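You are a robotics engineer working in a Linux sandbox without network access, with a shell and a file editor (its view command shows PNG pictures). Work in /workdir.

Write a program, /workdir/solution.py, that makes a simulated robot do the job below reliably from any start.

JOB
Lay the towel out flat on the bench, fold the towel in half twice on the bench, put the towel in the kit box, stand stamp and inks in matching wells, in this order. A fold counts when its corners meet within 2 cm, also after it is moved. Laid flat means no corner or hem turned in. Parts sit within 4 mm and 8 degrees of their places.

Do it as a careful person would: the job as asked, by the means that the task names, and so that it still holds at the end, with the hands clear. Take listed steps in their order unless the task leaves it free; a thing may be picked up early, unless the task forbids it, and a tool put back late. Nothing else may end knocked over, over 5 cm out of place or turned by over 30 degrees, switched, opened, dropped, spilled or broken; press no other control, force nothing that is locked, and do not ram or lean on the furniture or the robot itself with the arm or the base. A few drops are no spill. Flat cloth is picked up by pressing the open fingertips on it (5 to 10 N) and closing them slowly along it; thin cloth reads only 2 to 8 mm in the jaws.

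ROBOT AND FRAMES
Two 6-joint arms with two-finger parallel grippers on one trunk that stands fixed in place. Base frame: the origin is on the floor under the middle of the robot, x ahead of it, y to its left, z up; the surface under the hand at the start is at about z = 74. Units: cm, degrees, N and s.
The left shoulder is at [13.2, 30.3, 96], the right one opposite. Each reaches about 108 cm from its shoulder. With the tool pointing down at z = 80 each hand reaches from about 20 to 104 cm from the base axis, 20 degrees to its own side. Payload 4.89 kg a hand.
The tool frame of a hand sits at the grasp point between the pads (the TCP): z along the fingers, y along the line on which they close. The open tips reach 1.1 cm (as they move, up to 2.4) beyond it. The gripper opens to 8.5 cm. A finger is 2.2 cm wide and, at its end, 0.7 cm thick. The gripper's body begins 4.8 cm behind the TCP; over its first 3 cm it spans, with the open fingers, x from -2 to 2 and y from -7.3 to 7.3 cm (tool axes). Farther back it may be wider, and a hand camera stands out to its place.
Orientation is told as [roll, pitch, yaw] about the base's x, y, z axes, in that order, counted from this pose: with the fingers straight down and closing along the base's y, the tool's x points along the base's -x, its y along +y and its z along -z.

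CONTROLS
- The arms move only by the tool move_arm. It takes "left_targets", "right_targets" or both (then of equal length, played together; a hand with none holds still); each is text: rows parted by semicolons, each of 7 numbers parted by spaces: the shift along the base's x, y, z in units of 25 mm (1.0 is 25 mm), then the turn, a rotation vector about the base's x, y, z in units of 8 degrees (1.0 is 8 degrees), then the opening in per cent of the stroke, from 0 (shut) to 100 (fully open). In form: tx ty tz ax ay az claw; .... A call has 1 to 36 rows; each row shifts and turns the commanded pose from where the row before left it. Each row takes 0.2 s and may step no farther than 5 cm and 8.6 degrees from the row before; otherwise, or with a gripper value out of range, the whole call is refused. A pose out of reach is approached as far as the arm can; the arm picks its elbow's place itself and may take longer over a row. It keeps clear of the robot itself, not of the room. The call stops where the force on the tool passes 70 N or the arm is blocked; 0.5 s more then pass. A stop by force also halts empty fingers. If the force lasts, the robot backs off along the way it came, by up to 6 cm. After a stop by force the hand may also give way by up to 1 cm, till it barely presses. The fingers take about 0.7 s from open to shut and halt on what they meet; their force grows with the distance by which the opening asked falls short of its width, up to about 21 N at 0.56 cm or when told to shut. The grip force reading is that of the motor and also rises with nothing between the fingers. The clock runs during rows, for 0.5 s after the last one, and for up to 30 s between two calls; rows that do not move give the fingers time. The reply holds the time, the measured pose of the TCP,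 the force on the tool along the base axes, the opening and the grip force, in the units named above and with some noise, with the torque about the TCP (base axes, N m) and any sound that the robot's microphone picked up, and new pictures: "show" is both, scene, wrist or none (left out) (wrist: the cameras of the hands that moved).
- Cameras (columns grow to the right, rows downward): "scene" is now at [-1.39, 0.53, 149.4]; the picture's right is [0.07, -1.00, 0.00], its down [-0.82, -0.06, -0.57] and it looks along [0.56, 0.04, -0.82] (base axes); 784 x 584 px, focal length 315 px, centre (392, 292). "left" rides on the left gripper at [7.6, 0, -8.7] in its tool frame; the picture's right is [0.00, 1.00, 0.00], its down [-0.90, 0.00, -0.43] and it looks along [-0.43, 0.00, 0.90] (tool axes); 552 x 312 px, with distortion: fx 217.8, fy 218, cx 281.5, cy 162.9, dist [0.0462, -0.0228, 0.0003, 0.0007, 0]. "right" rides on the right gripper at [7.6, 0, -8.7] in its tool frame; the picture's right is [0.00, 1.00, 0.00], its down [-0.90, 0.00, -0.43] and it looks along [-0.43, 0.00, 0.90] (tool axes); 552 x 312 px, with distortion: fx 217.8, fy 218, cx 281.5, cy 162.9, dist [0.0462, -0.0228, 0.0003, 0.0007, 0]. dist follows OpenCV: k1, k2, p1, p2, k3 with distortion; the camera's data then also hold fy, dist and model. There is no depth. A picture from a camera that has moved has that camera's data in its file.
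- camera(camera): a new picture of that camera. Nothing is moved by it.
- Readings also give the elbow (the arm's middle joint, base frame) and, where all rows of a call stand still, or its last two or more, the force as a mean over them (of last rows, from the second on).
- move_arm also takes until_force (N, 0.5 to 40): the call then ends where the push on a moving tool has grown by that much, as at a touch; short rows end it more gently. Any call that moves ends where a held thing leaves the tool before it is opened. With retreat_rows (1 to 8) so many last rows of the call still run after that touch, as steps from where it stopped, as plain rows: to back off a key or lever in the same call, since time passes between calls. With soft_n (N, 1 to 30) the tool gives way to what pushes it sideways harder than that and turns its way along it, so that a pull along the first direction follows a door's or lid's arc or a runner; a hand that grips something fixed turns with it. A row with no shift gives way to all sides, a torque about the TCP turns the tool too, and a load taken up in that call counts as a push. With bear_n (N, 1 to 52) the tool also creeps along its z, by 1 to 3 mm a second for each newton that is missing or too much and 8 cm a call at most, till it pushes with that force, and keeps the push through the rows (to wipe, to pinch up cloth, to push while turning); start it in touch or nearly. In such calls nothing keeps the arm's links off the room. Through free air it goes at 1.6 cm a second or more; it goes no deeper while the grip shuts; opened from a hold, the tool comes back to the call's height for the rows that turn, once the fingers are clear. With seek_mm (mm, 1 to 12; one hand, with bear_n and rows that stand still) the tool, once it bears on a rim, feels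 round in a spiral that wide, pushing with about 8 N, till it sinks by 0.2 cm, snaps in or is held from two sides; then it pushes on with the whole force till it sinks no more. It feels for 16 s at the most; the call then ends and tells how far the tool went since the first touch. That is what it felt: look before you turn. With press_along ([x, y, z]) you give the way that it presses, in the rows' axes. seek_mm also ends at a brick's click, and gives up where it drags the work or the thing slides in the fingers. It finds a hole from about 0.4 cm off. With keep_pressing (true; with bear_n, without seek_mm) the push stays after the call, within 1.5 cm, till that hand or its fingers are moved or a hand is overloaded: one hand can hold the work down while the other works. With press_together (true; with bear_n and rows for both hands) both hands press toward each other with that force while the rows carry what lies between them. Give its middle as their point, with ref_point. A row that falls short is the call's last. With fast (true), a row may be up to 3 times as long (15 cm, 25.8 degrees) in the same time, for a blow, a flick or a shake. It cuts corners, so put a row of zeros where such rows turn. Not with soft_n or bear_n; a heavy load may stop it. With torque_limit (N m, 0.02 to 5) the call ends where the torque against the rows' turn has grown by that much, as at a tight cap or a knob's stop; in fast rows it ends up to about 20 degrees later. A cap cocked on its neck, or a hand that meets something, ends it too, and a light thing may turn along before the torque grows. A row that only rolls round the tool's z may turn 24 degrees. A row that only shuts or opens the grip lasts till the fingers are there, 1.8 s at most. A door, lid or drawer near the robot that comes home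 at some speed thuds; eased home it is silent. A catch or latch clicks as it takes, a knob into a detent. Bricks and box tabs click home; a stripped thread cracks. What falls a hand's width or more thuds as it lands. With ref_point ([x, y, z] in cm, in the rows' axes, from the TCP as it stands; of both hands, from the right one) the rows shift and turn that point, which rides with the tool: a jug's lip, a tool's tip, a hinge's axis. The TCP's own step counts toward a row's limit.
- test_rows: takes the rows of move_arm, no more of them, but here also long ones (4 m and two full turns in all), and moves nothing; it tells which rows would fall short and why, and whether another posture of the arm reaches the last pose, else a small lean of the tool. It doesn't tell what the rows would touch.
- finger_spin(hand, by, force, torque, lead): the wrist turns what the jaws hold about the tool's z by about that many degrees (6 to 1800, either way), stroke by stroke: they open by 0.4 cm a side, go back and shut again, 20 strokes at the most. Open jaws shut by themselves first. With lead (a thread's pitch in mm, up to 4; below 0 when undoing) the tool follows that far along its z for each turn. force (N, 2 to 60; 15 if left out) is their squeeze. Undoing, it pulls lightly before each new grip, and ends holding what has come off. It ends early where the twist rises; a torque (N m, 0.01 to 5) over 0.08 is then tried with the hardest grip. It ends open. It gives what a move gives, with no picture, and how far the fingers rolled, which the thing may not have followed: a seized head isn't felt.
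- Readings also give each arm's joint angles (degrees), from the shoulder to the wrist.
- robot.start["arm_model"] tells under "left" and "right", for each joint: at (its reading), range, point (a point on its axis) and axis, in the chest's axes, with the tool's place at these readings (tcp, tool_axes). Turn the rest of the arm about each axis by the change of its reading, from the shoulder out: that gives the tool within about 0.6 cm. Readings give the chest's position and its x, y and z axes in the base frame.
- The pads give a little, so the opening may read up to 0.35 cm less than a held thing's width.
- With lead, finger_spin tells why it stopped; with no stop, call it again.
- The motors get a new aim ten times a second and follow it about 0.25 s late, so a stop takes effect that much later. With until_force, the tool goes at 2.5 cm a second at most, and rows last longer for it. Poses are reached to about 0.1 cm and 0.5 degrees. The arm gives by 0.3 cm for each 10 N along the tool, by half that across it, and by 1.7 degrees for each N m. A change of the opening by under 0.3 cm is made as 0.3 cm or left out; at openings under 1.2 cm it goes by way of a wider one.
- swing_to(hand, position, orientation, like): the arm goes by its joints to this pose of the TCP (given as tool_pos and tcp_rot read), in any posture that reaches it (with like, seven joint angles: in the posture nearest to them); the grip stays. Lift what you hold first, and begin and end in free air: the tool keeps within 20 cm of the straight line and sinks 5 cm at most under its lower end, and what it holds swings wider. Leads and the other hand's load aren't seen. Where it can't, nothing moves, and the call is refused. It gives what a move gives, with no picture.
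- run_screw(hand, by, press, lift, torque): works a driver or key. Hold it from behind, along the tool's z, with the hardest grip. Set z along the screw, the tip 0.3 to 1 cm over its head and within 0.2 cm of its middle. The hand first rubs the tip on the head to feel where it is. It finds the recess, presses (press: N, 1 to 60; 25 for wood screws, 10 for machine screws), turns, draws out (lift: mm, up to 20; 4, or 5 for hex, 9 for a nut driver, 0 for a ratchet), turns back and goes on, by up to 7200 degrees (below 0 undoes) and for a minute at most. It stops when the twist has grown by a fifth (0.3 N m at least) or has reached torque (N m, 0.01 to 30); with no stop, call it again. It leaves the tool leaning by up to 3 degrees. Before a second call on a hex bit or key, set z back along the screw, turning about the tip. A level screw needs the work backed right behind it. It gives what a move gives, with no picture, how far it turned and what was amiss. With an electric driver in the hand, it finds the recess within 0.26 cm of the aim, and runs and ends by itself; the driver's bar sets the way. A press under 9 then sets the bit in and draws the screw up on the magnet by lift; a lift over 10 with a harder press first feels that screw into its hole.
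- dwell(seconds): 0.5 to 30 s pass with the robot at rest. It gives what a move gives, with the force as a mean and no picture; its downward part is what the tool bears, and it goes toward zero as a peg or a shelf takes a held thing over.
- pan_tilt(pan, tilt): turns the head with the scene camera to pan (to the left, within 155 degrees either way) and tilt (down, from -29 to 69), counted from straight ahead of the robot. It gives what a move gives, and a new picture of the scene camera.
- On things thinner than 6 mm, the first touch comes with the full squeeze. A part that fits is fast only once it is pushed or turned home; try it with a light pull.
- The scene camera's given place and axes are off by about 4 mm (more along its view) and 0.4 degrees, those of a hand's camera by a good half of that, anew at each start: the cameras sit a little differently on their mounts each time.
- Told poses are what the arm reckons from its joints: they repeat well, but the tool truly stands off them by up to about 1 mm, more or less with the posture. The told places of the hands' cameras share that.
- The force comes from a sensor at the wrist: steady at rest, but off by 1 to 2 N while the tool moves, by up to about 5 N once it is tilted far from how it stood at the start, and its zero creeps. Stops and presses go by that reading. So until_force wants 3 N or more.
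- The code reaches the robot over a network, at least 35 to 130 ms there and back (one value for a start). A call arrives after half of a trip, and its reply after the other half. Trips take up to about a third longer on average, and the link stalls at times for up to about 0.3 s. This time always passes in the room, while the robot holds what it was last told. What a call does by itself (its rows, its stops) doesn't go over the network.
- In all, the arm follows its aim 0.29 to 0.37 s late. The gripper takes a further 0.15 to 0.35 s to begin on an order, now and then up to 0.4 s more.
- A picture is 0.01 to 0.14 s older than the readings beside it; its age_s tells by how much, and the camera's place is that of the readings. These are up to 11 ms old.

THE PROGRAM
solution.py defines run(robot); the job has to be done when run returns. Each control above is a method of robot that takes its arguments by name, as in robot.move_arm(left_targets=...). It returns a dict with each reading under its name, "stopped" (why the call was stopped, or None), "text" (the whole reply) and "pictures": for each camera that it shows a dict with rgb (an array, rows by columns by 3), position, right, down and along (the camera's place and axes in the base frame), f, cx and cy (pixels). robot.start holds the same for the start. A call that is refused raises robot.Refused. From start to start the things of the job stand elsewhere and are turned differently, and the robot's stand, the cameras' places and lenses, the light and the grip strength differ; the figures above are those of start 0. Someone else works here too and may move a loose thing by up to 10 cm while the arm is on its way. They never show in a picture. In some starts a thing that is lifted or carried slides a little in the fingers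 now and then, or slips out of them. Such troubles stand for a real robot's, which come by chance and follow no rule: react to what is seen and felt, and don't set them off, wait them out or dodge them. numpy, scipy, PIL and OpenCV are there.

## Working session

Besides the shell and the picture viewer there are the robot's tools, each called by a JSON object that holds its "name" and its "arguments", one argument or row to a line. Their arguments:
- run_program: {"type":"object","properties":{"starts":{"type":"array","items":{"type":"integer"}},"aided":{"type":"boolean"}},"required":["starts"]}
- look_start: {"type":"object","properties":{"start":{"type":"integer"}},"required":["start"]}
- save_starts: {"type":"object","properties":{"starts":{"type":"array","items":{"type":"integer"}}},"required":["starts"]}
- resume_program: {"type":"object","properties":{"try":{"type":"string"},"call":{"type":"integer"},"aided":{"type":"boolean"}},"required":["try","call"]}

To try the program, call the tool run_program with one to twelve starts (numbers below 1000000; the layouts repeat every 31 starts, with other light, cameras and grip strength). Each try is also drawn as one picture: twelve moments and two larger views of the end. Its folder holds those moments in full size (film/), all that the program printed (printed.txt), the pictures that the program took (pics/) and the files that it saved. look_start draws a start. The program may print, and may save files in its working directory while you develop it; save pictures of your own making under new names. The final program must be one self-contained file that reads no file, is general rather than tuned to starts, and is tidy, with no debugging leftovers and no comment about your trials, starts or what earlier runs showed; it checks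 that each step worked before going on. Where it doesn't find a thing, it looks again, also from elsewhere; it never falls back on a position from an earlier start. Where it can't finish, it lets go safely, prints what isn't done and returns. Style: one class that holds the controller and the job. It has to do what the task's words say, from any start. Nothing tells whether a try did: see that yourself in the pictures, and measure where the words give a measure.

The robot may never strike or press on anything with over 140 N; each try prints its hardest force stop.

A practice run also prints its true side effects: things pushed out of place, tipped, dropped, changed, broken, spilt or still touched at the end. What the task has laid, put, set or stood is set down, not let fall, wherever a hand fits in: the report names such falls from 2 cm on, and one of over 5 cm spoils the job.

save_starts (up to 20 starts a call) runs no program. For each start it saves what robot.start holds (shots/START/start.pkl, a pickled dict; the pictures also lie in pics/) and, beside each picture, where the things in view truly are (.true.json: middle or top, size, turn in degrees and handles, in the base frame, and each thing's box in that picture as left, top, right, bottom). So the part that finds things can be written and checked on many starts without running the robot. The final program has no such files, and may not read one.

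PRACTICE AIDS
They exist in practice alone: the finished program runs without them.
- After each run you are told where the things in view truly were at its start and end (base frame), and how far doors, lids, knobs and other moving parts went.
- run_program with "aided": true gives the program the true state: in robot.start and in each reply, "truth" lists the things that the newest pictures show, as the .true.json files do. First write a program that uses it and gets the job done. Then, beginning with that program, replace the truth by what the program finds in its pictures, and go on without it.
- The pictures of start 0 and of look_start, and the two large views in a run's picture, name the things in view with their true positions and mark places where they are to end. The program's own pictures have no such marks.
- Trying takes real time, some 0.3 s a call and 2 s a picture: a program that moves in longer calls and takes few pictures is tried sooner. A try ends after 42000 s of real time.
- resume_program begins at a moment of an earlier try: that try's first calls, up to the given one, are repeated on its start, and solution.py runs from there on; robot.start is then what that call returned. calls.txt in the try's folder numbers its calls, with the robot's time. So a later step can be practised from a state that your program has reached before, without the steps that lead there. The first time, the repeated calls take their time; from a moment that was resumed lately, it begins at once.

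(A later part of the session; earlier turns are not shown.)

```bash
cd /workdir && cat src/10_arm.py src/40_towel_see.py
```

```text
    # ------------------------------------------------------------------ arm model

    def measure_arm(self, model):
        """Link lengths and offsets of one arm, from the robot's own description."""
        points = np.array(model["point"]) + self.state["chest position"]
        normal = np.array(model["axis"][1])
        base, shoulder, _, elbow, wrist, _, flange = points

        def in_plane(vector):
            return np.linalg.norm(vector - normal * (vector @ normal))

        tcp = np.array(model["tcp"]) + self.state["chest position"]
        knuckle = (flange - wrist) @ model["axis"][5]
        return SimpleNamespace(
            base=base, upper=in_plane(elbow - shoulder), fore=in_plane(wrist - elbow),
            offset=(points[5] - base) @ normal, knuckle=abs(knuckle),
            hand=abs((tcp - wrist) @ model["axis"][6]) + TIP)

    @staticmethod
    def turn_of(pose):
        lean = Rotation.from_rotvec([pose[5], -pose[4], 0.0], degrees=True)
        return lean * Rotation.from_euler("z", pose[3], degrees=True)

    def fingers_of(self, pose):
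        angle = np.radians(np.hypot(pose[4], pose[5]))
        return np.append(np.sin(angle) * self.unit(pose[4:6]), -np.cos(angle))

    def pose(self, hand):
        """The hand's present pose, with its yaw counted the way that the wrist can turn."""
        turn = Rotation.from_euler("xyz", self.state[hand + "_tcp_rot"], degrees=True)
        fingers = turn.apply([0.0, 0.0, -1.0])
        lean = np.degrees(np.arccos(np.clip(-fingers[2], -1, 1))) * self.unit(fingers[:2])
        tip = np.array(self.state[hand + "_tool_pos"]) + TIP * fingers
        pose = self.at(tip, tip[2], 0.0, lean)
        pose[3] = (self.turn_of(pose).inv() * turn).as_rotvec(degrees=True)[2]
        return self.unwound(hand, pose)

    def unwound(self, hand, pose):
        joints = self.posture(hand, pose)
        about = joints.bearing + joints.twist
        return self.at(pose, pose[2], about + self.wrap(pose[3] - about), pose[4:6])

    def posture(self, hand, pose):
        """Where the arm's joints are for a pose, and how much reach it has to spare."""
        arm = self.arms[hand]
        fingers = self.fingers_of(pose)
        knuckle = pose[:3] - arm.hand * fingers
        out = (knuckle - arm.base)[:2]
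        skew = np.arcsin(np.clip(arm.offset / np.linalg.norm(out), -1, 1))
        bearing = self.heading(out) - np.degrees(skew)
        ahead = np.append(self.toward(bearing), 0.0)
        normal = np.append(self.toward(bearing + 90), 0.0)
        forward = self.unit(np.cross(fingers, normal))
        corner = knuckle - arm.knuckle * forward
        wrist = corner - arm.offset * normal
        span = np.linalg.norm(wrist - arm.base)
        cosine = (arm.upper ** 2 + span ** 2 - arm.fore ** 2) / (2 * arm.upper * span)
        rise = np.arctan2(wrist[2] - arm.base[2], (wrist - arm.base) @ ahead)
        rise += np.arccos(np.clip(cosine, -1, 1))
        elbow = arm.base + arm.upper * (np.cos(rise) * ahead + [0.0, 0.0, np.sin(rise)])
        return SimpleNamespace(bearing=bearing, spare=arm.upper + arm.fore - span, elbow=elbow,
                               wrist=wrist, corner=corner, knuckle=knuckle,
                               inboard=arm.offset * normal,
                               cramped=span < 25 or (wrist - arm.base) @ ahead < 15,
                               twist=-self.heading(self.turn_of(pose).inv().apply(forward)))

    def reachable(self, hand, pose):
        return self.posture(hand, pose).spare >= 0.7

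    def comfortable(self, hand, pose, spare=1.2):
        """Whether the arm takes a pose with room to spare, in its joints and from the wall."""
        joints = self.posture(hand, pose)
        return (joints.spare >= spare and abs(joints.twist) < WRIST_RANGE and not joints.cramped
                and not self.overhang(hand, pose))

    def overhang(self, hand, pose):
        """By how much a hand is too near the bench's far edge, where a wall may stand."""
        if self.bench is None or pose[:2] @ self.bench.back < self.bench.depth - 35:
            return 0.0
        joints = self.posture(hand, pose)
        bulges = pose[:3] + self.turn_of(pose).apply([CAMERA_MOUNT, (0, 3, 8), (0, -3, 8)])
        bulges = np.vstack([bulges, joints.knuckle, joints.corner])
        return max((bulges[:, :2] @ self.bench.back).max() + 6.0 - self.bench.depth, 0.0)

    def allowed(self, hand, pose):
        """The nearest pose that is within reach and clear of the wall."""
        pose = self.leaned(hand, pose)
        excess = self.overhang(hand, pose)
        return self.shifted(pose, -excess * self.bench.back) if excess else pose

    def leaned(self, hand, pose, way=None):
        """The pose, leaning just as far as the arm needs (outward unless told), else drawn in."""
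        if self.reachable(hand, pose):
            return pose
        outward = self.unit(pose[:2] - self.arms[hand].base[:2])
        way = outward if way is None else way
        along, most = pose[4:6] @ way, np.clip(MAX_LEAN + pose[2] - BENCH_Z - 2, MAX_LEAN, 76)
        room = max(np.sqrt(max(along ** 2 + most ** 2 - pose[4:6] @ pose[4:6], 0)) - along, 0)

        def eased(amount):
            inward, lean = -max(amount - room, 0) * outward, min(amount, room) * way
            return pose + [*inward, 0, 0, *lean]

        low, high = 0.0, room + 30
        for _ in range(9):
            middle = (low + high) / 2
            low, high = (low, middle) if self.reachable(hand, eased(middle)) else (middle, high)
        return eased(high)

    def body(self, hand, pose, opening):
        """Spheres (x, y, z, radius) that cover the arm and its hand."""
        joints, base = self.posture(hand, pose), self.arms[hand].base
        turn = self.turn_of(pose)
        camera_side, closing, back = turn.apply([[-1, 0, 0], [0, 1, 0], [0, 0, 1]])
        tip, inboard = pose[:3], joints.inboard
        limbs = [(base + inboard, joints.elbow + inboard, 7.5),
                 (joints.elbow + inboard, joints.elbow, 7.5),
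                 (joints.elbow, joints.wrist, 5.0),
                 (joints.wrist - 0.1 * inboard, joints.corner, 5.0),
                 (1.2 * joints.corner - 0.2 * joints.knuckle, joints.knuckle, 4.7),
                 (joints.knuckle + 2 * back, tip + 11 * back, 4.7),
                 (tip + 11.5 * back - 2.5 * camera_side, tip + 12 * back + 8 * camera_side, 3.0)]
        for sign in (-1, 1):
            root = tip + 8 * back + sign * (2.5 + 0.3 * opening) * closing
            limbs.append((tip + back + sign * opening / 2 * closing, root, 2.2))
        spheres = []
        for start, end, radius in limbs:
            count = int(np.linalg.norm(end - start) / (0.6 * radius)) + 2
            spheres += [[*centre, radius] for centre in np.linspace(start, end, count)]
        return np.array(spheres)

    def headroom(self, pose, opening):
        """How far a hand, apart from its fingertips, stays above the bench and what is on it."""
        half = opening / 2
        outline = [(1.1, half + 1.3, 3.0), (2.0, half + 3.0, 5.0), (2.0, 6.4 + 0.22 * half, 8.5),
                   (4.3, 2.5, 11.0)]
        points = [(a * x, b * y, z) for x, y, z in outline for a in (-1, 1) for b in (-1, 1)]
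        points += [(x, y, z) for x, z in ((-5.5, 10.0), (-9.8, 11.0)) for y in (-2.4, 2.4)]
        points = pose[:3] + self.turn_of(pose).apply(points)
        floor = np.select([self.depth_in_bay(points) > 1, self.depth_in_box(points) > -1,
                           self.clearance(points) < 1],
                          [TRAY_Z, TRAY_Z + BOX_DEPTH, TRAY_Z + STAMP_HEIGHT], BENCH_Z)
        return float((points[:, 2] - floor).min())

    def room_between(self, poses, opening=4.0):
        """The clear distance between the two arms at these poses."""
        return self.apart(*(self.body(hand, poses[hand], opening) for hand in HANDS))

    @staticmethod
    def apart(first, second):
        distance = np.linalg.norm(first[:, None, :3] - second[None, :, :3], axis=2)
        return float((distance - first[:, None, 3] - second[None, :, 3]).min())

    def cheapest(self, options, opening):
        """Of each hand's options (a pose and a cost), the best that keep the arms apart, or None."""
        for choice in sorted(product(*options.values()), key=lambda both: sum(o.cost for o in both)):
            for hand, option in zip(options, choice):
                if not hasattr(option, "body"):
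                    option.body = self.body(hand, option.pose, opening)
            if len(choice) == 1 or self.apart(choice[0].body, choice[1].body) > ARM_GAP:
                return dict(zip(options, choice))
        return None

    # ------------------------------------------------------------------ motion

    def call(self, control, **arguments):
        reply = getattr(self.robot, control)(**arguments)
        self.state.update(reply)
        return reply

    def send(self, rows, **options):
        targets = {hand + "_targets": "; ".join(" ".join(f"{value:.4f}" for value in row)
                                                for row in own) for hand, own in rows.items()}
        return self.call("move_arm", **targets, **options)

    def rows_along(self, hand, poses):
        turns = Rotation.concatenate([self.turn_of(pose) for pose in poses])
        tcp = poses[:, :3] - TIP * turns.apply([0.0, 0.0, -1.0])
        steps = (turns[1:] * turns[:-1].inv()).as_rotvec(degrees=True)
        claw = np.full(len(steps), np.clip(100 * self.opening[hand] / STROKE, 0, 100))
        return np.column_stack([np.diff(tcp, axis=0) / 2.5, steps / 8, claw])

    def timed(self, paths, step, ease):
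        """Turn waypoints into one pose a row, in step for both hands and smoothed over `ease`."""
        routes = {}
        for hand, waypoints in paths.items():
            stops = [self.pose(hand)]
            stops += [self.unwound(hand, self.allowed(hand, pose)) for pose in waypoints]
            legs = [np.linspace(a, b, 13)[1:] for a, b in zip(stops, stops[1:])]
            routes[hand] = np.array(stops[:1] + [self.allowed(hand, p) for p in np.vstack(legs)])
        effort = 1e-6
        for hand, route in routes.items():
            rows = self.rows_along(hand, route)
            effort = np.maximum(effort, np.linalg.norm(rows[:, :3], axis=1) * 2.5 / step)
            effort = np.maximum(effort, np.linalg.norm(rows[:, 3:6], axis=1))
        clock = np.concatenate([[0.0], np.cumsum(effort)])
        ticks = np.linspace(0.0, clock[-1], int(np.ceil(clock[-1])) + 1)
        ticks = np.pad(ticks, ease - 1, mode="edge")
        window = np.ones(ease) / ease
        return {hand: np.column_stack([np.convolve(np.interp(ticks, clock, column), window, "valid")
                                       for column in route.T]) for hand, route in routes.items()}

    def move(self, paths, step=4.5, ease=2, opening=None, **options):
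        """Lead each hand through its waypoints.  True if nothing stopped it and it got there."""
        if opening is not None:
            self.opening.update({hand: opening for hand in paths})
        routes = self.timed(paths, step, ease)
        for first in range(0, len(next(iter(routes.values()))) - 1, 35):
            rows = {}
            for hand, route in routes.items():
                part = route[first + 1:first + 36]
                part = part + np.outer(np.linspace(1, 0, len(part) + 1)[1:],
                                       self.pose(hand) - route[first])
                rows[hand] = self.rows_along(hand, np.vstack([self.pose(hand), part, part[-1]]))
            try:
                if self.send(rows, **options)["stopped"]:
                    return False
            except self.robot.Refused:
                return False
        return all(np.linalg.norm(self.pose(hand)[:3] - route[-1, :3]) < 1.5
                   for hand, route in routes.items())

    def play(self, paths, counts, **options):
        """Lead each hand through its waypoints in one call, with so many rows to each."""
        clock, rows = np.cumsum([0, *counts]), {}
        for hand, path in paths.items():
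            columns = [np.interp(range(clock[-1] + 1), clock, column)
                       for column in np.vstack([self.pose(hand), path]).T]
            rows[hand] = self.rows_along(hand, np.column_stack(columns))
        return self.send(rows, **options)

    def go(self, paths, **options):
        """A move that has to arrive."""
        if not self.move(paths, **options):
            raise RuntimeError(self.state["stopped"] or "a hand did not get to its place")

    def set_jaws(self, hands, opening):
        self.opening.update({hand: opening for hand in hands})
        self.send({hand: [[0, 0, 0, 0, 0, 0, 100 * opening / STROKE]] for hand in hands})

    def width(self, hand):
        return self.state[hand + "_grip_width"]

    def risen(self, hand, z):
        """The hand's pose, upright and at least this high."""
        pose = self.pose(hand)
        return self.at(pose, max(pose[2], z), pose[3])

    def travel(self, goals, over=BENCH_Z + 12, **options):
        """Take empty hands to their goals, high enough to pass over all that is on the bench."""
        def paths():
            return {hand: [self.risen(hand, over), self.shifted(goal, z=max(goal[2], over)), goal]
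                    for hand, goal in goals.items()}

        if len(goals) == 1:
            self.make_way(*paths().popitem())
        if not self.move(paths(), **options):
            if self.state["stopped"]:
                raise RuntimeError(self.state["stopped"])
            self.park(*(hand for hand in HANDS if hand not in self.holding()))
            self.go(paths(), **options)

    def make_way(self, hand, waypoints):
        """Park the idle arm if it stands in the way of the working one."""
        idle, stops = OTHER[hand], [self.pose(hand), *waypoints]
        poses = np.vstack([np.linspace(a, b, 5) for a, b in zip(stops, stops[1:])])
        room = min(self.room_between({hand: self.leaned(hand, pose), idle: self.pose(idle)}, STROKE)
                   for pose in poses)
        if room < 6 and idle not in self.holding():
            self.park(idle)

    def parked(self, hand):
        aside = 14.0 if hand == "left" else 4.0
        return self.at(self.arms[hand].base[:2] + [42.0, aside], BENCH_Z + 26, 0.0)

    def park(self, *hands):
        self.go({hand: [self.risen(hand, BENCH_Z + 14), self.parked(hand)] for hand in hands})

    def workable(self, hand, pose, opening):
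        """Whether a hand can take a pose over the bench while the other one is parked."""
        poses = {hand: pose, OTHER[hand]: self.parked(OTHER[hand])}
        return (self.comfortable(hand, pose, 0.7) and self.headroom(pose, opening) > 0.5
                and self.room_between(poses) > ARM_GAP)

    # ------------------------------------------------------------------ seeing the towel

    def cloth_layers(self, picture):
        """The picture repainted in three layers: what is not wood, what surely is, and the stripes."""
        rgb = cv2.GaussianBlur(picture.rgb, (0, 0), 0.9)
        warmth = self.warmth(rgb)
        calm = cv2.GaussianBlur(warmth, (0, 0), 1.0)
        wood = ndimage.binary_erosion(calm > WOOD_WARMTH - 0.11)
        seeds = np.int32(wood + 2 * ndimage.binary_erosion(calm < WOOD_WARMTH - 0.28))
        relief = np.dstack([100 + 350 * warmth, 120 * np.log(rgb[..., 2] + 30) - 430, 0 * warmth])
        labels = cv2.watershed(np.uint8(np.clip(relief, 0, 255)), seeds)[1:-1, 1:-1]
        cloth = np.pad((labels == 2) + 0.5 * (labels < 0), 1, mode="edge")
        layers = np.float32(np.dstack([cloth, wood, np.log(picture.rgb[..., 0] + 10)]))
        return SimpleNamespace(**{**vars(picture), "rgb": layers})

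    def silhouette(self, pictures, near, half, cell):
        """The towel's outline from above, and where it runs out of sight; None if it isn't seen."""
        grid = self.grid_around(near, half, cell, BENCH_Z + 0.25)
        inside = self.on_bench(grid.points)
        cloth, weights, weave = 0.0, 0.0, 0.0
        for picture in pictures:
            layers, valid = self.sample(self.cloth_layers(picture), grid.points)
            top = np.uint8(inside > 3.5)
            wood = cv2.findNonZero(np.uint8(valid & (layers[..., 1] > 0.5) & (inside > -4)))
            if wood is not None:
                cv2.fillConvexPoly(top, cv2.convexHull(wood), 1)
            ray = grid.points - picture.position
            weight = valid * ray[..., 2] ** 4 / (ray ** 2).sum(axis=2) ** 4
            cloth += weight * layers[..., 0] * top
            weights += weight
            weave += weight * self.weave_of(layers, cell)
        mask = ndimage.binary_fill_holes(self.largest(self.tidied(cloth > 0.5 * weights, 1, 1)))
        area = mask.sum() * cell ** 2
        if area < 0.7 * half:
            return None
        contour = max(cv2.findContours(np.uint8(mask), cv2.RETR_EXTERNAL, cv2.CHAIN_APPROX_NONE)[0],
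                      key=len)[:, 0, ::-1]
        outline = self.evened(grid.origin + cell * contour)
        unseen = np.pad(weights[1:-1, 1:-1] == 0, 1, constant_values=True)
        unseen = np.float32(ndimage.binary_dilation(unseen, iterations=4))
        return SimpleNamespace(outline=outline, cut=self.read(grid, unseen, outline) > 0, area=area,
                               centre=grid.points[mask][:, :2].mean(axis=0), grid=grid,
                               pictures=pictures,
                               weave=ndimage.gaussian_filter(weave, 1.5 / cell))

    def weave_of(self, layers, cell):
        """Which way the stripes run, as complex numbers whose phase is four times their angle."""
        slope = np.dstack(np.gradient(cv2.GaussianBlur(layers[..., 2], (0, 0), 0.2 / cell))) @ [1, 1j]
        within = cv2.erode(np.uint8(layers[..., 0] > 0.5), self.disc(round(0.9 / cell)))
        return within * abs(slope) * np.exp(4j * np.angle(slope))

    def runs_with_weave(self, shape, start, end):
        """Near 1 if the stripes beside a line follow it all the way, as by an uncovered hem."""
        line, aside = np.linspace(start, end, 24)[3:-3], self.leftward(self.unit(end - start))
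        weave = self.read(shape.grid, shape.weave, [line + 2.5 * aside, line - 2.5 * aside])
        agreement = weave * np.exp(-4j * np.radians(self.heading(end - start)))
        return float((agreement.real / (abs(weave) + 0.03 * abs(weave).max() + 1e-30)).mean(axis=1).max())

    @staticmethod
    def evened(contour):
        """A closed contour, smoothed, running anticlockwise in even steps."""
        if cv2.contourArea(np.float32(contour), oriented=True) < 0:
            contour = contour[::-1]
        contour = ndimage.gaussian_filter1d(contour, 1.0, axis=0, mode="wrap")
        contour = np.vstack([contour, contour[0]])
        way = np.concatenate([[0], np.cumsum(np.linalg.norm(np.diff(contour, axis=0), axis=1))])
        steps = np.arange(0, way[-1], OUTLINE_STEP)
        return np.column_stack([np.interp(steps, way, column) for column in contour.T])

    def tips_of(self, shape):
        """The points of an outline, each with its outward way and how like a corner it is."""
        def arms(length):
            count = round(length / OUTLINE_STEP)
            return (self.unit(np.roll(shape.outline, sign * count, axis=0) - shape.outline)
                    for sign in (1, -1))

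        def angles(length):
            back, on = arms(length)
            return np.degrees(np.arctan2(*back.T[::-1]) - np.arctan2(*on.T[::-1])) % 360

        angle = (angles(1.4) + angles(3.0)) / 2
        out = self.unit(np.subtract(*arms(3.0)) @ [[0, 1], [-1, 0]])
        span = round(5 / OUTLINE_STEP)
        peaks = ((angle == ndimage.minimum_filter1d(angle, span, mode="wrap")) & (angle < 160)
                 & ~ndimage.maximum_filter1d(shape.cut, span, mode="wrap"))
        return [SimpleNamespace(point=shape.outline[i], out=out[i], angle=angle[i], hem=None,
                                blunt=np.clip((0.6 * angle[i] + 0.4 * wide - 100) / 25, 0, 3))
                for i, wide in zip(np.flatnonzero(peaks), angles(8.0)[peaks])]

    def look_at(self, target, distance, yaws=(-90, 0, 90)):
        """A picture of a place on the bench, by the left hand unless that is far from it."""
        spans = {hand: self.gap(target, self.arms[hand].base) for hand in HANDS}
        hand = "left" if 30 < spans["left"] < max(85, spans["right"] + 8) else "right"
        self.travel({hand: self.viewpoint(hand, target, distance, yaws)}, opening=STROKE)
        return self.picture(hand)

    def find_towel(self, distance=52):
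        """The whole outline of the towel, from as many pictures as that takes."""
        near = self.towel_near
        for _ in range(2):
            pictures, target = [], near + [0.0, (distance - 36) / 2]
            for _ in range(4):
                pictures.append(self.look_at(target, distance))
                shape = self.silhouette(pictures, near, 55, 0.15)
                if shape is None or shape.cut.sum() < 4:
                    break
                hidden = shape.outline[shape.cut]
                worst = max(hidden, key=lambda p: min(self.gap(p, one.position) for one in pictures))
                target = 0.7 * worst + 0.3 * shape.centre
            if shape is not None:
                self.towel_near = shape.centre
                return shape
            near = self.map_room().towel
        raise RuntimeError("the towel was not found")

    def overhead(self, hand, point, height):
        """The pose whose camera stands straight above a point, or as nearly as the arm allows."""
        outward = self.unit(point - self.arms[hand].base[:2])
        for strain in range(50):
            pose = self.at(point, 0.0, self.site.angle - 90 * SIDE[hand], 3 * min(strain, 12) * outward)
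            pose[:3] = np.append(point - max(strain - 12, 0) * outward, BENCH_Z + height)
            pose[:3] -= self.turn_of(pose).apply(CAMERA_MOUNT)
            if self.posture(hand, pose).spare > 1.2:
                break
        return pose

    def scan(self, shape):
        """An outline seen anew from above its corners, where raised cloth can't hide a gap."""
        pictures, hands_at = [], self.pose("left")[:2] + self.pose("right")[:2]
        for pair in sorted(self.corners_of(shape).values(),
                           key=lambda pair: self.gap(pair["left"].point + pair["right"].point, hands_at)):
            self.travel({hand: self.overhead(hand, corner.point + corner.aside, 25)
                         for hand, corner in pair.items()}, opening=STROKE)
            pictures += map(self.picture, HANDS)
        seen = self.silhouette(pictures, shape.centre, 40, 0.1)
        if seen and not seen.cut.any():
            return seen
        shape = self.find_towel()
        return self.silhouette(pictures + shape.pictures, shape.centre, 40, 0.1) or shape

    def box_round(self, shape):
        """The rectangle along an outline's sides, anticlockwise from far left, and its flaws."""
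        outline = shape.outline
        rough = self.evened_corners(cv2.boxPoints(cv2.minAreaRect(np.float32(outline))))
        sides = []
        for start, end in zip(rough, np.roll(rough, -1, axis=0)):
            along = self.unit(end - start)
            way, depth = ((outline - start) @ np.column_stack([along, self.leftward(along)])).T
            own = outline[(way > 3) & (way < self.gap(start, end) - 3) & (depth < depth.max() / 2)]
            if len(own) < 10:
                return None
            sides.append(cv2.fitLine(np.float32(own), cv2.DIST_HUBER, 0.2, 0.01, 0.01).reshape(2, 2))
        corners = np.array([self.crossing(sides[i - 1], sides[i]) for i in range(4)])
        far_left = (corners - shape.centre) @ (self.site.ahead + 0.6 * self.site.left)
        corners = np.roll(corners, -far_left.argmax(), axis=0)
        strays = [cv2.pointPolygonTest(np.float32(corners), tuple(point), True) for point in outline]
        return SimpleNamespace(
            corners=corners, sides=np.linalg.norm(np.roll(corners, -1, axis=0) - corners, axis=1),
            missing=np.array([np.linalg.norm(outline - corner, axis=1).min() for corner in corners]),
            stray=np.abs(strays).max())

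    @staticmethod
    def evened_corners(corners):
        return corners if cv2.contourArea(corners, oriented=True) > 0 else corners[::-1]

    @staticmethod
    def crossing(first, second):
        """Where two lines, each a direction and a point, meet."""
        way = np.linalg.lstsq(np.column_stack([first[0], -second[0]]), second[1] - first[1],
                              rcond=None)[0]
        return np.array(first[1] + way[0] * first[0], float)

    def corners_of(self, shape):
        """The corners of the rectangle round an outline, as tips by side and by hand."""
        box, corners = self.box_round(shape), {NEAR: {}, FAR: {}}
        if box is None:
            raise RuntimeError("the towel has lost its shape")
        for rank, (side, hand) in enumerate(((FAR, "left"), (NEAR, "left"),
                                             (NEAR, "right"), (FAR, "right"))):
            before, point, after = box.corners[(rank + np.arange(-1, 2)) % 4]
            aside, ahead = self.unit(point - np.roll([before, after], rank, axis=0))
            corners[side][hand] = SimpleNamespace(point=point, aside=aside, ahead=ahead,
                                                  out=self.unit(aside + ahead), hem=None,
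                                                  size=box.missing[rank])
        return corners

    def misfit(self, shape, deep, wide):
        """How far an outline is from a rectangle of this size on the site: in sides, in corners."""
        box = self.box_round(shape)
        if box is None:
            return np.inf, np.inf
        return abs(box.sides - [deep, wide, deep, wide]).max(), max(box.stray, box.missing.max())
```

```bash
cd /workdir && cat dev/harness.py dev/gaps.py dev/gs.py dev/sc.py dev/build.sh
```

```text
import builtins, pickle, time, sys, traceback
np.set_printoptions(precision=1, suppress=True, linewidth=200)
def log(*a):
    with open('log.txt','a') as f: builtins.print(*a,file=f)
def r1(v): return np.round(np.asarray(v,float),1).tolist()
class Dev(KitJob):
    def __init__(self, robot):
        super().__init__(robot); self.n=0; self.truth={}; self.t0=time.time(); self.note(robot.start,'start')
    def note(self,r,control):
        for t in r.get('truth') or []: self.truth[t['name']+('_top' if 'top' in t else '')]=t
        with open('states.pkl','ab') as f: pickle.dump((self.n,control,{k:v for k,v in self.state.items() if k not in('pictures','truth')},dict(self.truth),dict(self.mount_error)),f)
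    limit=1000
    def call(self, control, **kw):
        if self.state['time']-self.robot.start['time']>self.limit: raise TimeoutError('late')
        names=[f.name for f in traceback.extract_stack()[:-1] if f.name not in('call','send','move','go','run','<module>','<dictcomp>','<listcomp>','picture','wrapper') and hasattr(self,f.name)]
        try: r=super().call(control,**kw)
        except self.robot.Refused as e:
            log('REFUSED',control,'/'.join(names),str(e)[:200]); raise
        self.n+=1; self.note(r,control); s=self.state
        hands=[h for h in HANDS if h+'_targets' in kw]
        log(f"{self.n} t{s['time']:.0f} r{time.time()-self.t0:.0f}",'/'.join(names[-3:]),kw.get('camera',''),*[f"{h[0]}{r1(self.pose(h))} F{r1(s[h+'_force'])} w{s[h+'_grip_width']}".replace(', ',',') for h in hands],(r.get('stopped') or '')[:90] if hands else '')
        if 'seek_mm' in kw: log('   ',[l for l in r['text'].split('\n') if 'touch' in l or 'felt' in l or 'drag' in l])
        if getattr(self,'watch',None) and hands: t=self.truth[self.watch]; log('      ',t['centre'],t['yaw'],t['tilt'],self.truth['kit box']['centre'],self.truth['kit box']['yaw'],np.round(self.pose('right'),2).tolist(),s['right_torque'])
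        return r
    def tw(self,tag=''):
        t=self.truth.get('towel')
        if t: log('   TOWEL',tag,str(t['own_corners']).replace(', ',','),t['lies_open'],t['top_z'])
    def keep(self,name,obj):
        pickle.dump(obj,open(name+'.pkl','wb'))
def guarded(f):
    def run(robot):
        j=Dev(robot)
        try: f(j)
        except Exception: log(traceback.format_exc()); print('EXC',traceback.format_exc()[-120:])
    return run
def traced(name):
    f=getattr(KitJob,name)
    def wrapper(self,*a,**k):
        self.keep('ctx%03d'%self.n,{x:v for x,v in vars(self).items() if x in('bench','box','parts','site','towel_near','mount_error','done','laid','wood_seen')}) if name in('find_towel',) else None
        n0=self.n
        try: r=f(self,*a,**k)
        except RuntimeError as e: log('>>',name,'FAILED at',self.n,str(e)[:90]); raise
        if name in('find_towel','scan'):
            b=self.box_round(r); t=self.truth.get('towel',{})
            if b and t and r.area>1400:
                K=np.array(t['own_corners']); W=self.unit(np.roll(b.corners,-1,0)-b.corners); o=[]
                for i,c in enumerate(b.corners):
                    k=K[np.linalg.norm(K[:,:2]-c,axis=1).argmin()]; o.append(r1([(k[:2]-c)@W[i],-(k[:2]-c)@W[i-1],k[2]-74.1,b.missing[i]]))
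                log('>> CORN',name,self.n,str(o).replace(' ',''))
            log('>> SEEN',self.n,'area',round(r.area/16.27),'true',t.get('lies_open'),*([b.sides,b.missing,round(b.stray,1)] if b else []),'Z',*([np.array(t['own_corners'])[:,2]-74.1,np.linalg.norm(np.diff(np.array(t['own_corners']+t['own_corners'][:1])[:,:2],axis=0),axis=1)] if t else []))
            self.draw(r,f'v{self.n:03d}')
        elif name=='pinch':
            K=np.array(self.truth['towel']['own_corners']) if 'towel' in self.truth else np.zeros((1,3)); out=[]
            for h,g in a[0].items():
                d=K-self.pose(h)[:3]; i=np.linalg.norm(d,axis=1).argmin()
                out+=[h[0],'w',self.width(h),'c%d'%i,np.array([d[i,:2]@g.out,d[i,:2]@self.leftward(g.out),d[i,2]]),'lean',round(np.hypot(*g.pose[4:6])),'sl',round(getattr(g,'slant',0)),'sw',round(self.wrap(self.heading(g.out)-self.heading(getattr(g,'tip',g).out)))]
            log('>> pinch',self.n,*out)
        elif name in('release','put_down'): self.tw()
        if name=='scoop_at': log('>> SCOOP',n0,self.n,*[f"{h[0]} {r1(f.point)} {round(self.heading(f.out))} {f.size:.1f}".replace(', ',',') for h,f in a[1].items()],'passes',a[3])
        if name=='spread': log('>> spread',self.n,'side',a[0]['left'].tip.hem.side,'way',a[0]['left'].tip.hem.way)
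        if name=='tauten': log('>> span',round(r,1))
        if name in('trail','put_down','slide'): log('>>',name,'done',self.n)
        return r
    setattr(Dev,name,wrapper)
for name in('find_towel','pinch','release','spread','draw_out','trail','put_down','slide','scoop_at','scan','tauten'): traced(name)
def _sil(self,pictures,*a):
    self.last=pictures; return KitJob.silhouette(self,pictures,*a)
def _draw(self,shape,name):
    g=self.grid_around(shape.centre,36,0.2,74.25); W=0; I=0
    for p in self.last:
        rgb,v=self.sample(p,g.points); ray=g.points-p.position; w=(v*(ray[...,2]**2/(ray**2).sum(2))**16)[...,None]; W=W+w; I=I+w*rgb
    im=np.clip(I/(W+1e-30),0,255).astype(np.uint8)[::-1,::-1,::-1].copy()
    px=lambda p:tuple(int(round(v)) for v in (len(im)-1-(np.asarray(p)[:2]-g.origin)/g.cell)[::-1])
    for p,c in zip(shape.outline[::4],shape.cut[::4]): cv2.circle(im,px(p),0,(0,0,255) if c else (0,255,0))
    for t in self.tips_of(shape):
        if t.angle<140: cv2.putText(im,str(round(t.angle)),px(t.point+3*t.out+[-1,2]),0,.35,(0,0,160))
    for i,c in enumerate(self.truth.get('towel',{}).get('own_corners',[])): cv2.circle(im,px(c),3,(255,0,255))
    cv2.putText(im,name,(3,12),0,.45,(0,0,0)); cv2.imwrite(name+'.png',im)
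Dev.silhouette=_sil; Dev.draw=_draw
def resumed(f):
    """for resume_program: finds the earlier try by its start state and restores the job's memory"""
    def run(robot):
        import zlib,base64
        saved=pickle.loads(zlib.decompress(base64.b64decode(SAVED)))
        key=min(saved,key=lambda k:abs(saved[k][0]['time']-robot.start['time'])*0.05+np.linalg.norm(np.subtract(saved[k][0]['left_tool_pos'],robot.start['left_tool_pos']))+np.linalg.norm(np.subtract(saved[k][0]['right_tool_pos'],robot.start['right_tool_pos'])))
        st,ctx=saved[key]
        robot.start.setdefault('arm_model',st['arm_model'])
        for k,v in st.items(): robot.start.setdefault(k,v)
        j=Dev(robot); vars(j).update(ctx); j.key=key; log('>> resumed',key)
        j.bench.grid=j.grid(ROOM,0.5,BENCH_Z); j.bench.inside=np.minimum(np.float32(j.bench.inside),j.bench.grid.points[...,0]-20); j.bench.clear=np.float32(j.bench.clear)
        for h in HANDS:
            if j.width(h)<1: j.opening[h]=0.0
        try: f(j)
        except Exception: log(traceback.format_exc()); print('EXC',traceback.format_exc()[-120:])
    return run
def gaps(j,tag):
    if 'towel' not in j.truth: return
    K=np.array(j.truth['towel']['own_corners']); d=lambda a,b:round(float(np.linalg.norm(K[a]-K[b])),1)
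    A=np.array([[*j.site.ahead,0],[*j.site.left,0],[0,0,1]]); low=K[:,2].argmin()
    log('>> GAP',tag,j.n,'03/12',d(0,3),d(1,2),*(['01/23',d(0,1),d(2,3),'02/13',d(0,2),d(1,3),str(r1((K-[*K[low,:2],74.1])@A.T)).replace(' ','')] if d(0,1)<25 else [r1(A@(K[0]-K[3])),r1(A@(K[1]-K[2]))]),'top',round(j.truth['towel']['top_z']-74,1))
def after(name,tag,look=False):
    f=getattr(Dev,name)
    def wrapper(self,*a,**k):
        if self.phase and name=='release':
            for h in a[0]: self.call('camera',camera=h)
            gaps(self,self.phase+'.hold'); log('>> w',*[(h[0],self.width(h),0) for h in a[0]])
        r=f(self,*a,**k)
        if self.phase:
            if look:
                for h in a[0]: self.call('camera',camera=h)
            gaps(self,self.phase+'.'+tag)
            if name=='find_towel':
                b=self.box_round(r); log('>> BOX',self.n,b.sides,b.missing,round(b.stray,1))
            if name=='pinch': log('>> w',*[(h[0],self.width(h),float(g.bite),round(np.hypot(*g.pose[4:6]))) for h,g in a[0].items()])
        return r
    setattr(Dev,name,wrapper)
Dev.phase=''
after('release','rel',False); after('find_towel','see'); after('pinch','pin',True)
after('scoop_at','br',True)
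# compact summary of towel runs: gs.py RUNPREFIX
import sys,glob,re; sys.path.insert(0,'dev'); from t5 import *
for run in sorted(glob.glob('runs/'+sys.argv[1]+'*'),key=lambda r:int(r.split('start')[1])):
    R={r[0]:r for r in recs(run)}; o=[]
    for l in open(run+'/log.txt'):
        w=l.split()
        if l.startswith('>> GAP') and not w[2].endswith('pin'):
            K=np.array(R[int(w[3])][3]['towel']['own_corners']); D=np.linalg.norm(K[:,None]-K,axis=2)
            o.append(f'{w[2]}@{w[3]} '+(f'{D.max():.1f}' if D.max()<25 else f'{D[0,3]:.1f}/{D[1,2]:.1f}'))
        elif l.startswith('>> w'): o.append('w'+','.join(re.findall(r"', ([\d.]+),",l)))
        elif re.match('>> (FLAT|BOXED|ERR|PART|DONE)',l): o.append(('\n  ' if 'FLAT' in l else '')+' '.join(w[1:])[:60])
        elif re.match(r'\w*Error',l): o.append(l.strip()[:80])
    print(run[5:],' '.join(o))
# effect of scoops on the nearest true corner: sc.py RUNPREFIX [least]
import sys,glob,re; sys.path.insert(0,'dev'); from t5 import *
least=float(sys.argv[2]) if len(sys.argv)>2 else 1.3
for run in sorted(glob.glob('runs/'+sys.argv[1]+'*'),key=lambda r:int(r.split('start')[1])):
    R={r[0]:r for r in recs(run)}
    for l in open(run+'/log.txt'):
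        if not l.startswith('>> SCOOP'): continue
        a,b=map(int,l.split()[2:4])
        for h,x,y,hd,size in re.findall(r'([lr]) \[([-\d.]+),([-\d.]+)\] (-?\d+) ([\d.]+)',l):
            p=np.array([float(x),float(y)]); o=np.array([np.cos(np.radians(int(hd))),np.sin(np.radians(int(hd)))]); K=lambda n:np.array(R[n][3]['towel']['own_corners'])
            for i in np.flatnonzero(np.linalg.norm(K(a)[:,:2]-p,axis=1)<6):
                f=lambda n:((p-K(n)[i,:2])@o,(K(n)[i,:2]-p)@[-o[1],o[0]],K(n)[i,2]-74.1)
                if max(f(a)[0],f(b)[0])>least: print(run[14:],a,h,size,' '.join('%.1f,%.1f,%.1f'%f(n) for n in [a,*range(a+3,b+1)]))
#!/bin/bash
# usage: build.sh [wrapper files]
cd /workdir; cat src/*.py > dev/core.py; cat dev/core.py "$@" > solution.py; python3 -m py_compile solution.py
```

```bash
cd /workdir && python3 - <<'E'
import sys; sys.path.insert(0,'dev')
from ed import *
sub('60_fold.py',"goal.point, 9, 0.07), goal, 6.0)","goal.point, 11, 0.07), goal, 7.0)")
sub('60_fold.py',"seen.point + goal.size * goal.out - goal.point","seen.point + 0.5 * goal.size * goal.out - goal.point")
E
dev/build.sh dev/harness.py dev/gaps.py dev/x.py && cp -r src tmp/src_040 && echo ok
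```

```text
ok
```

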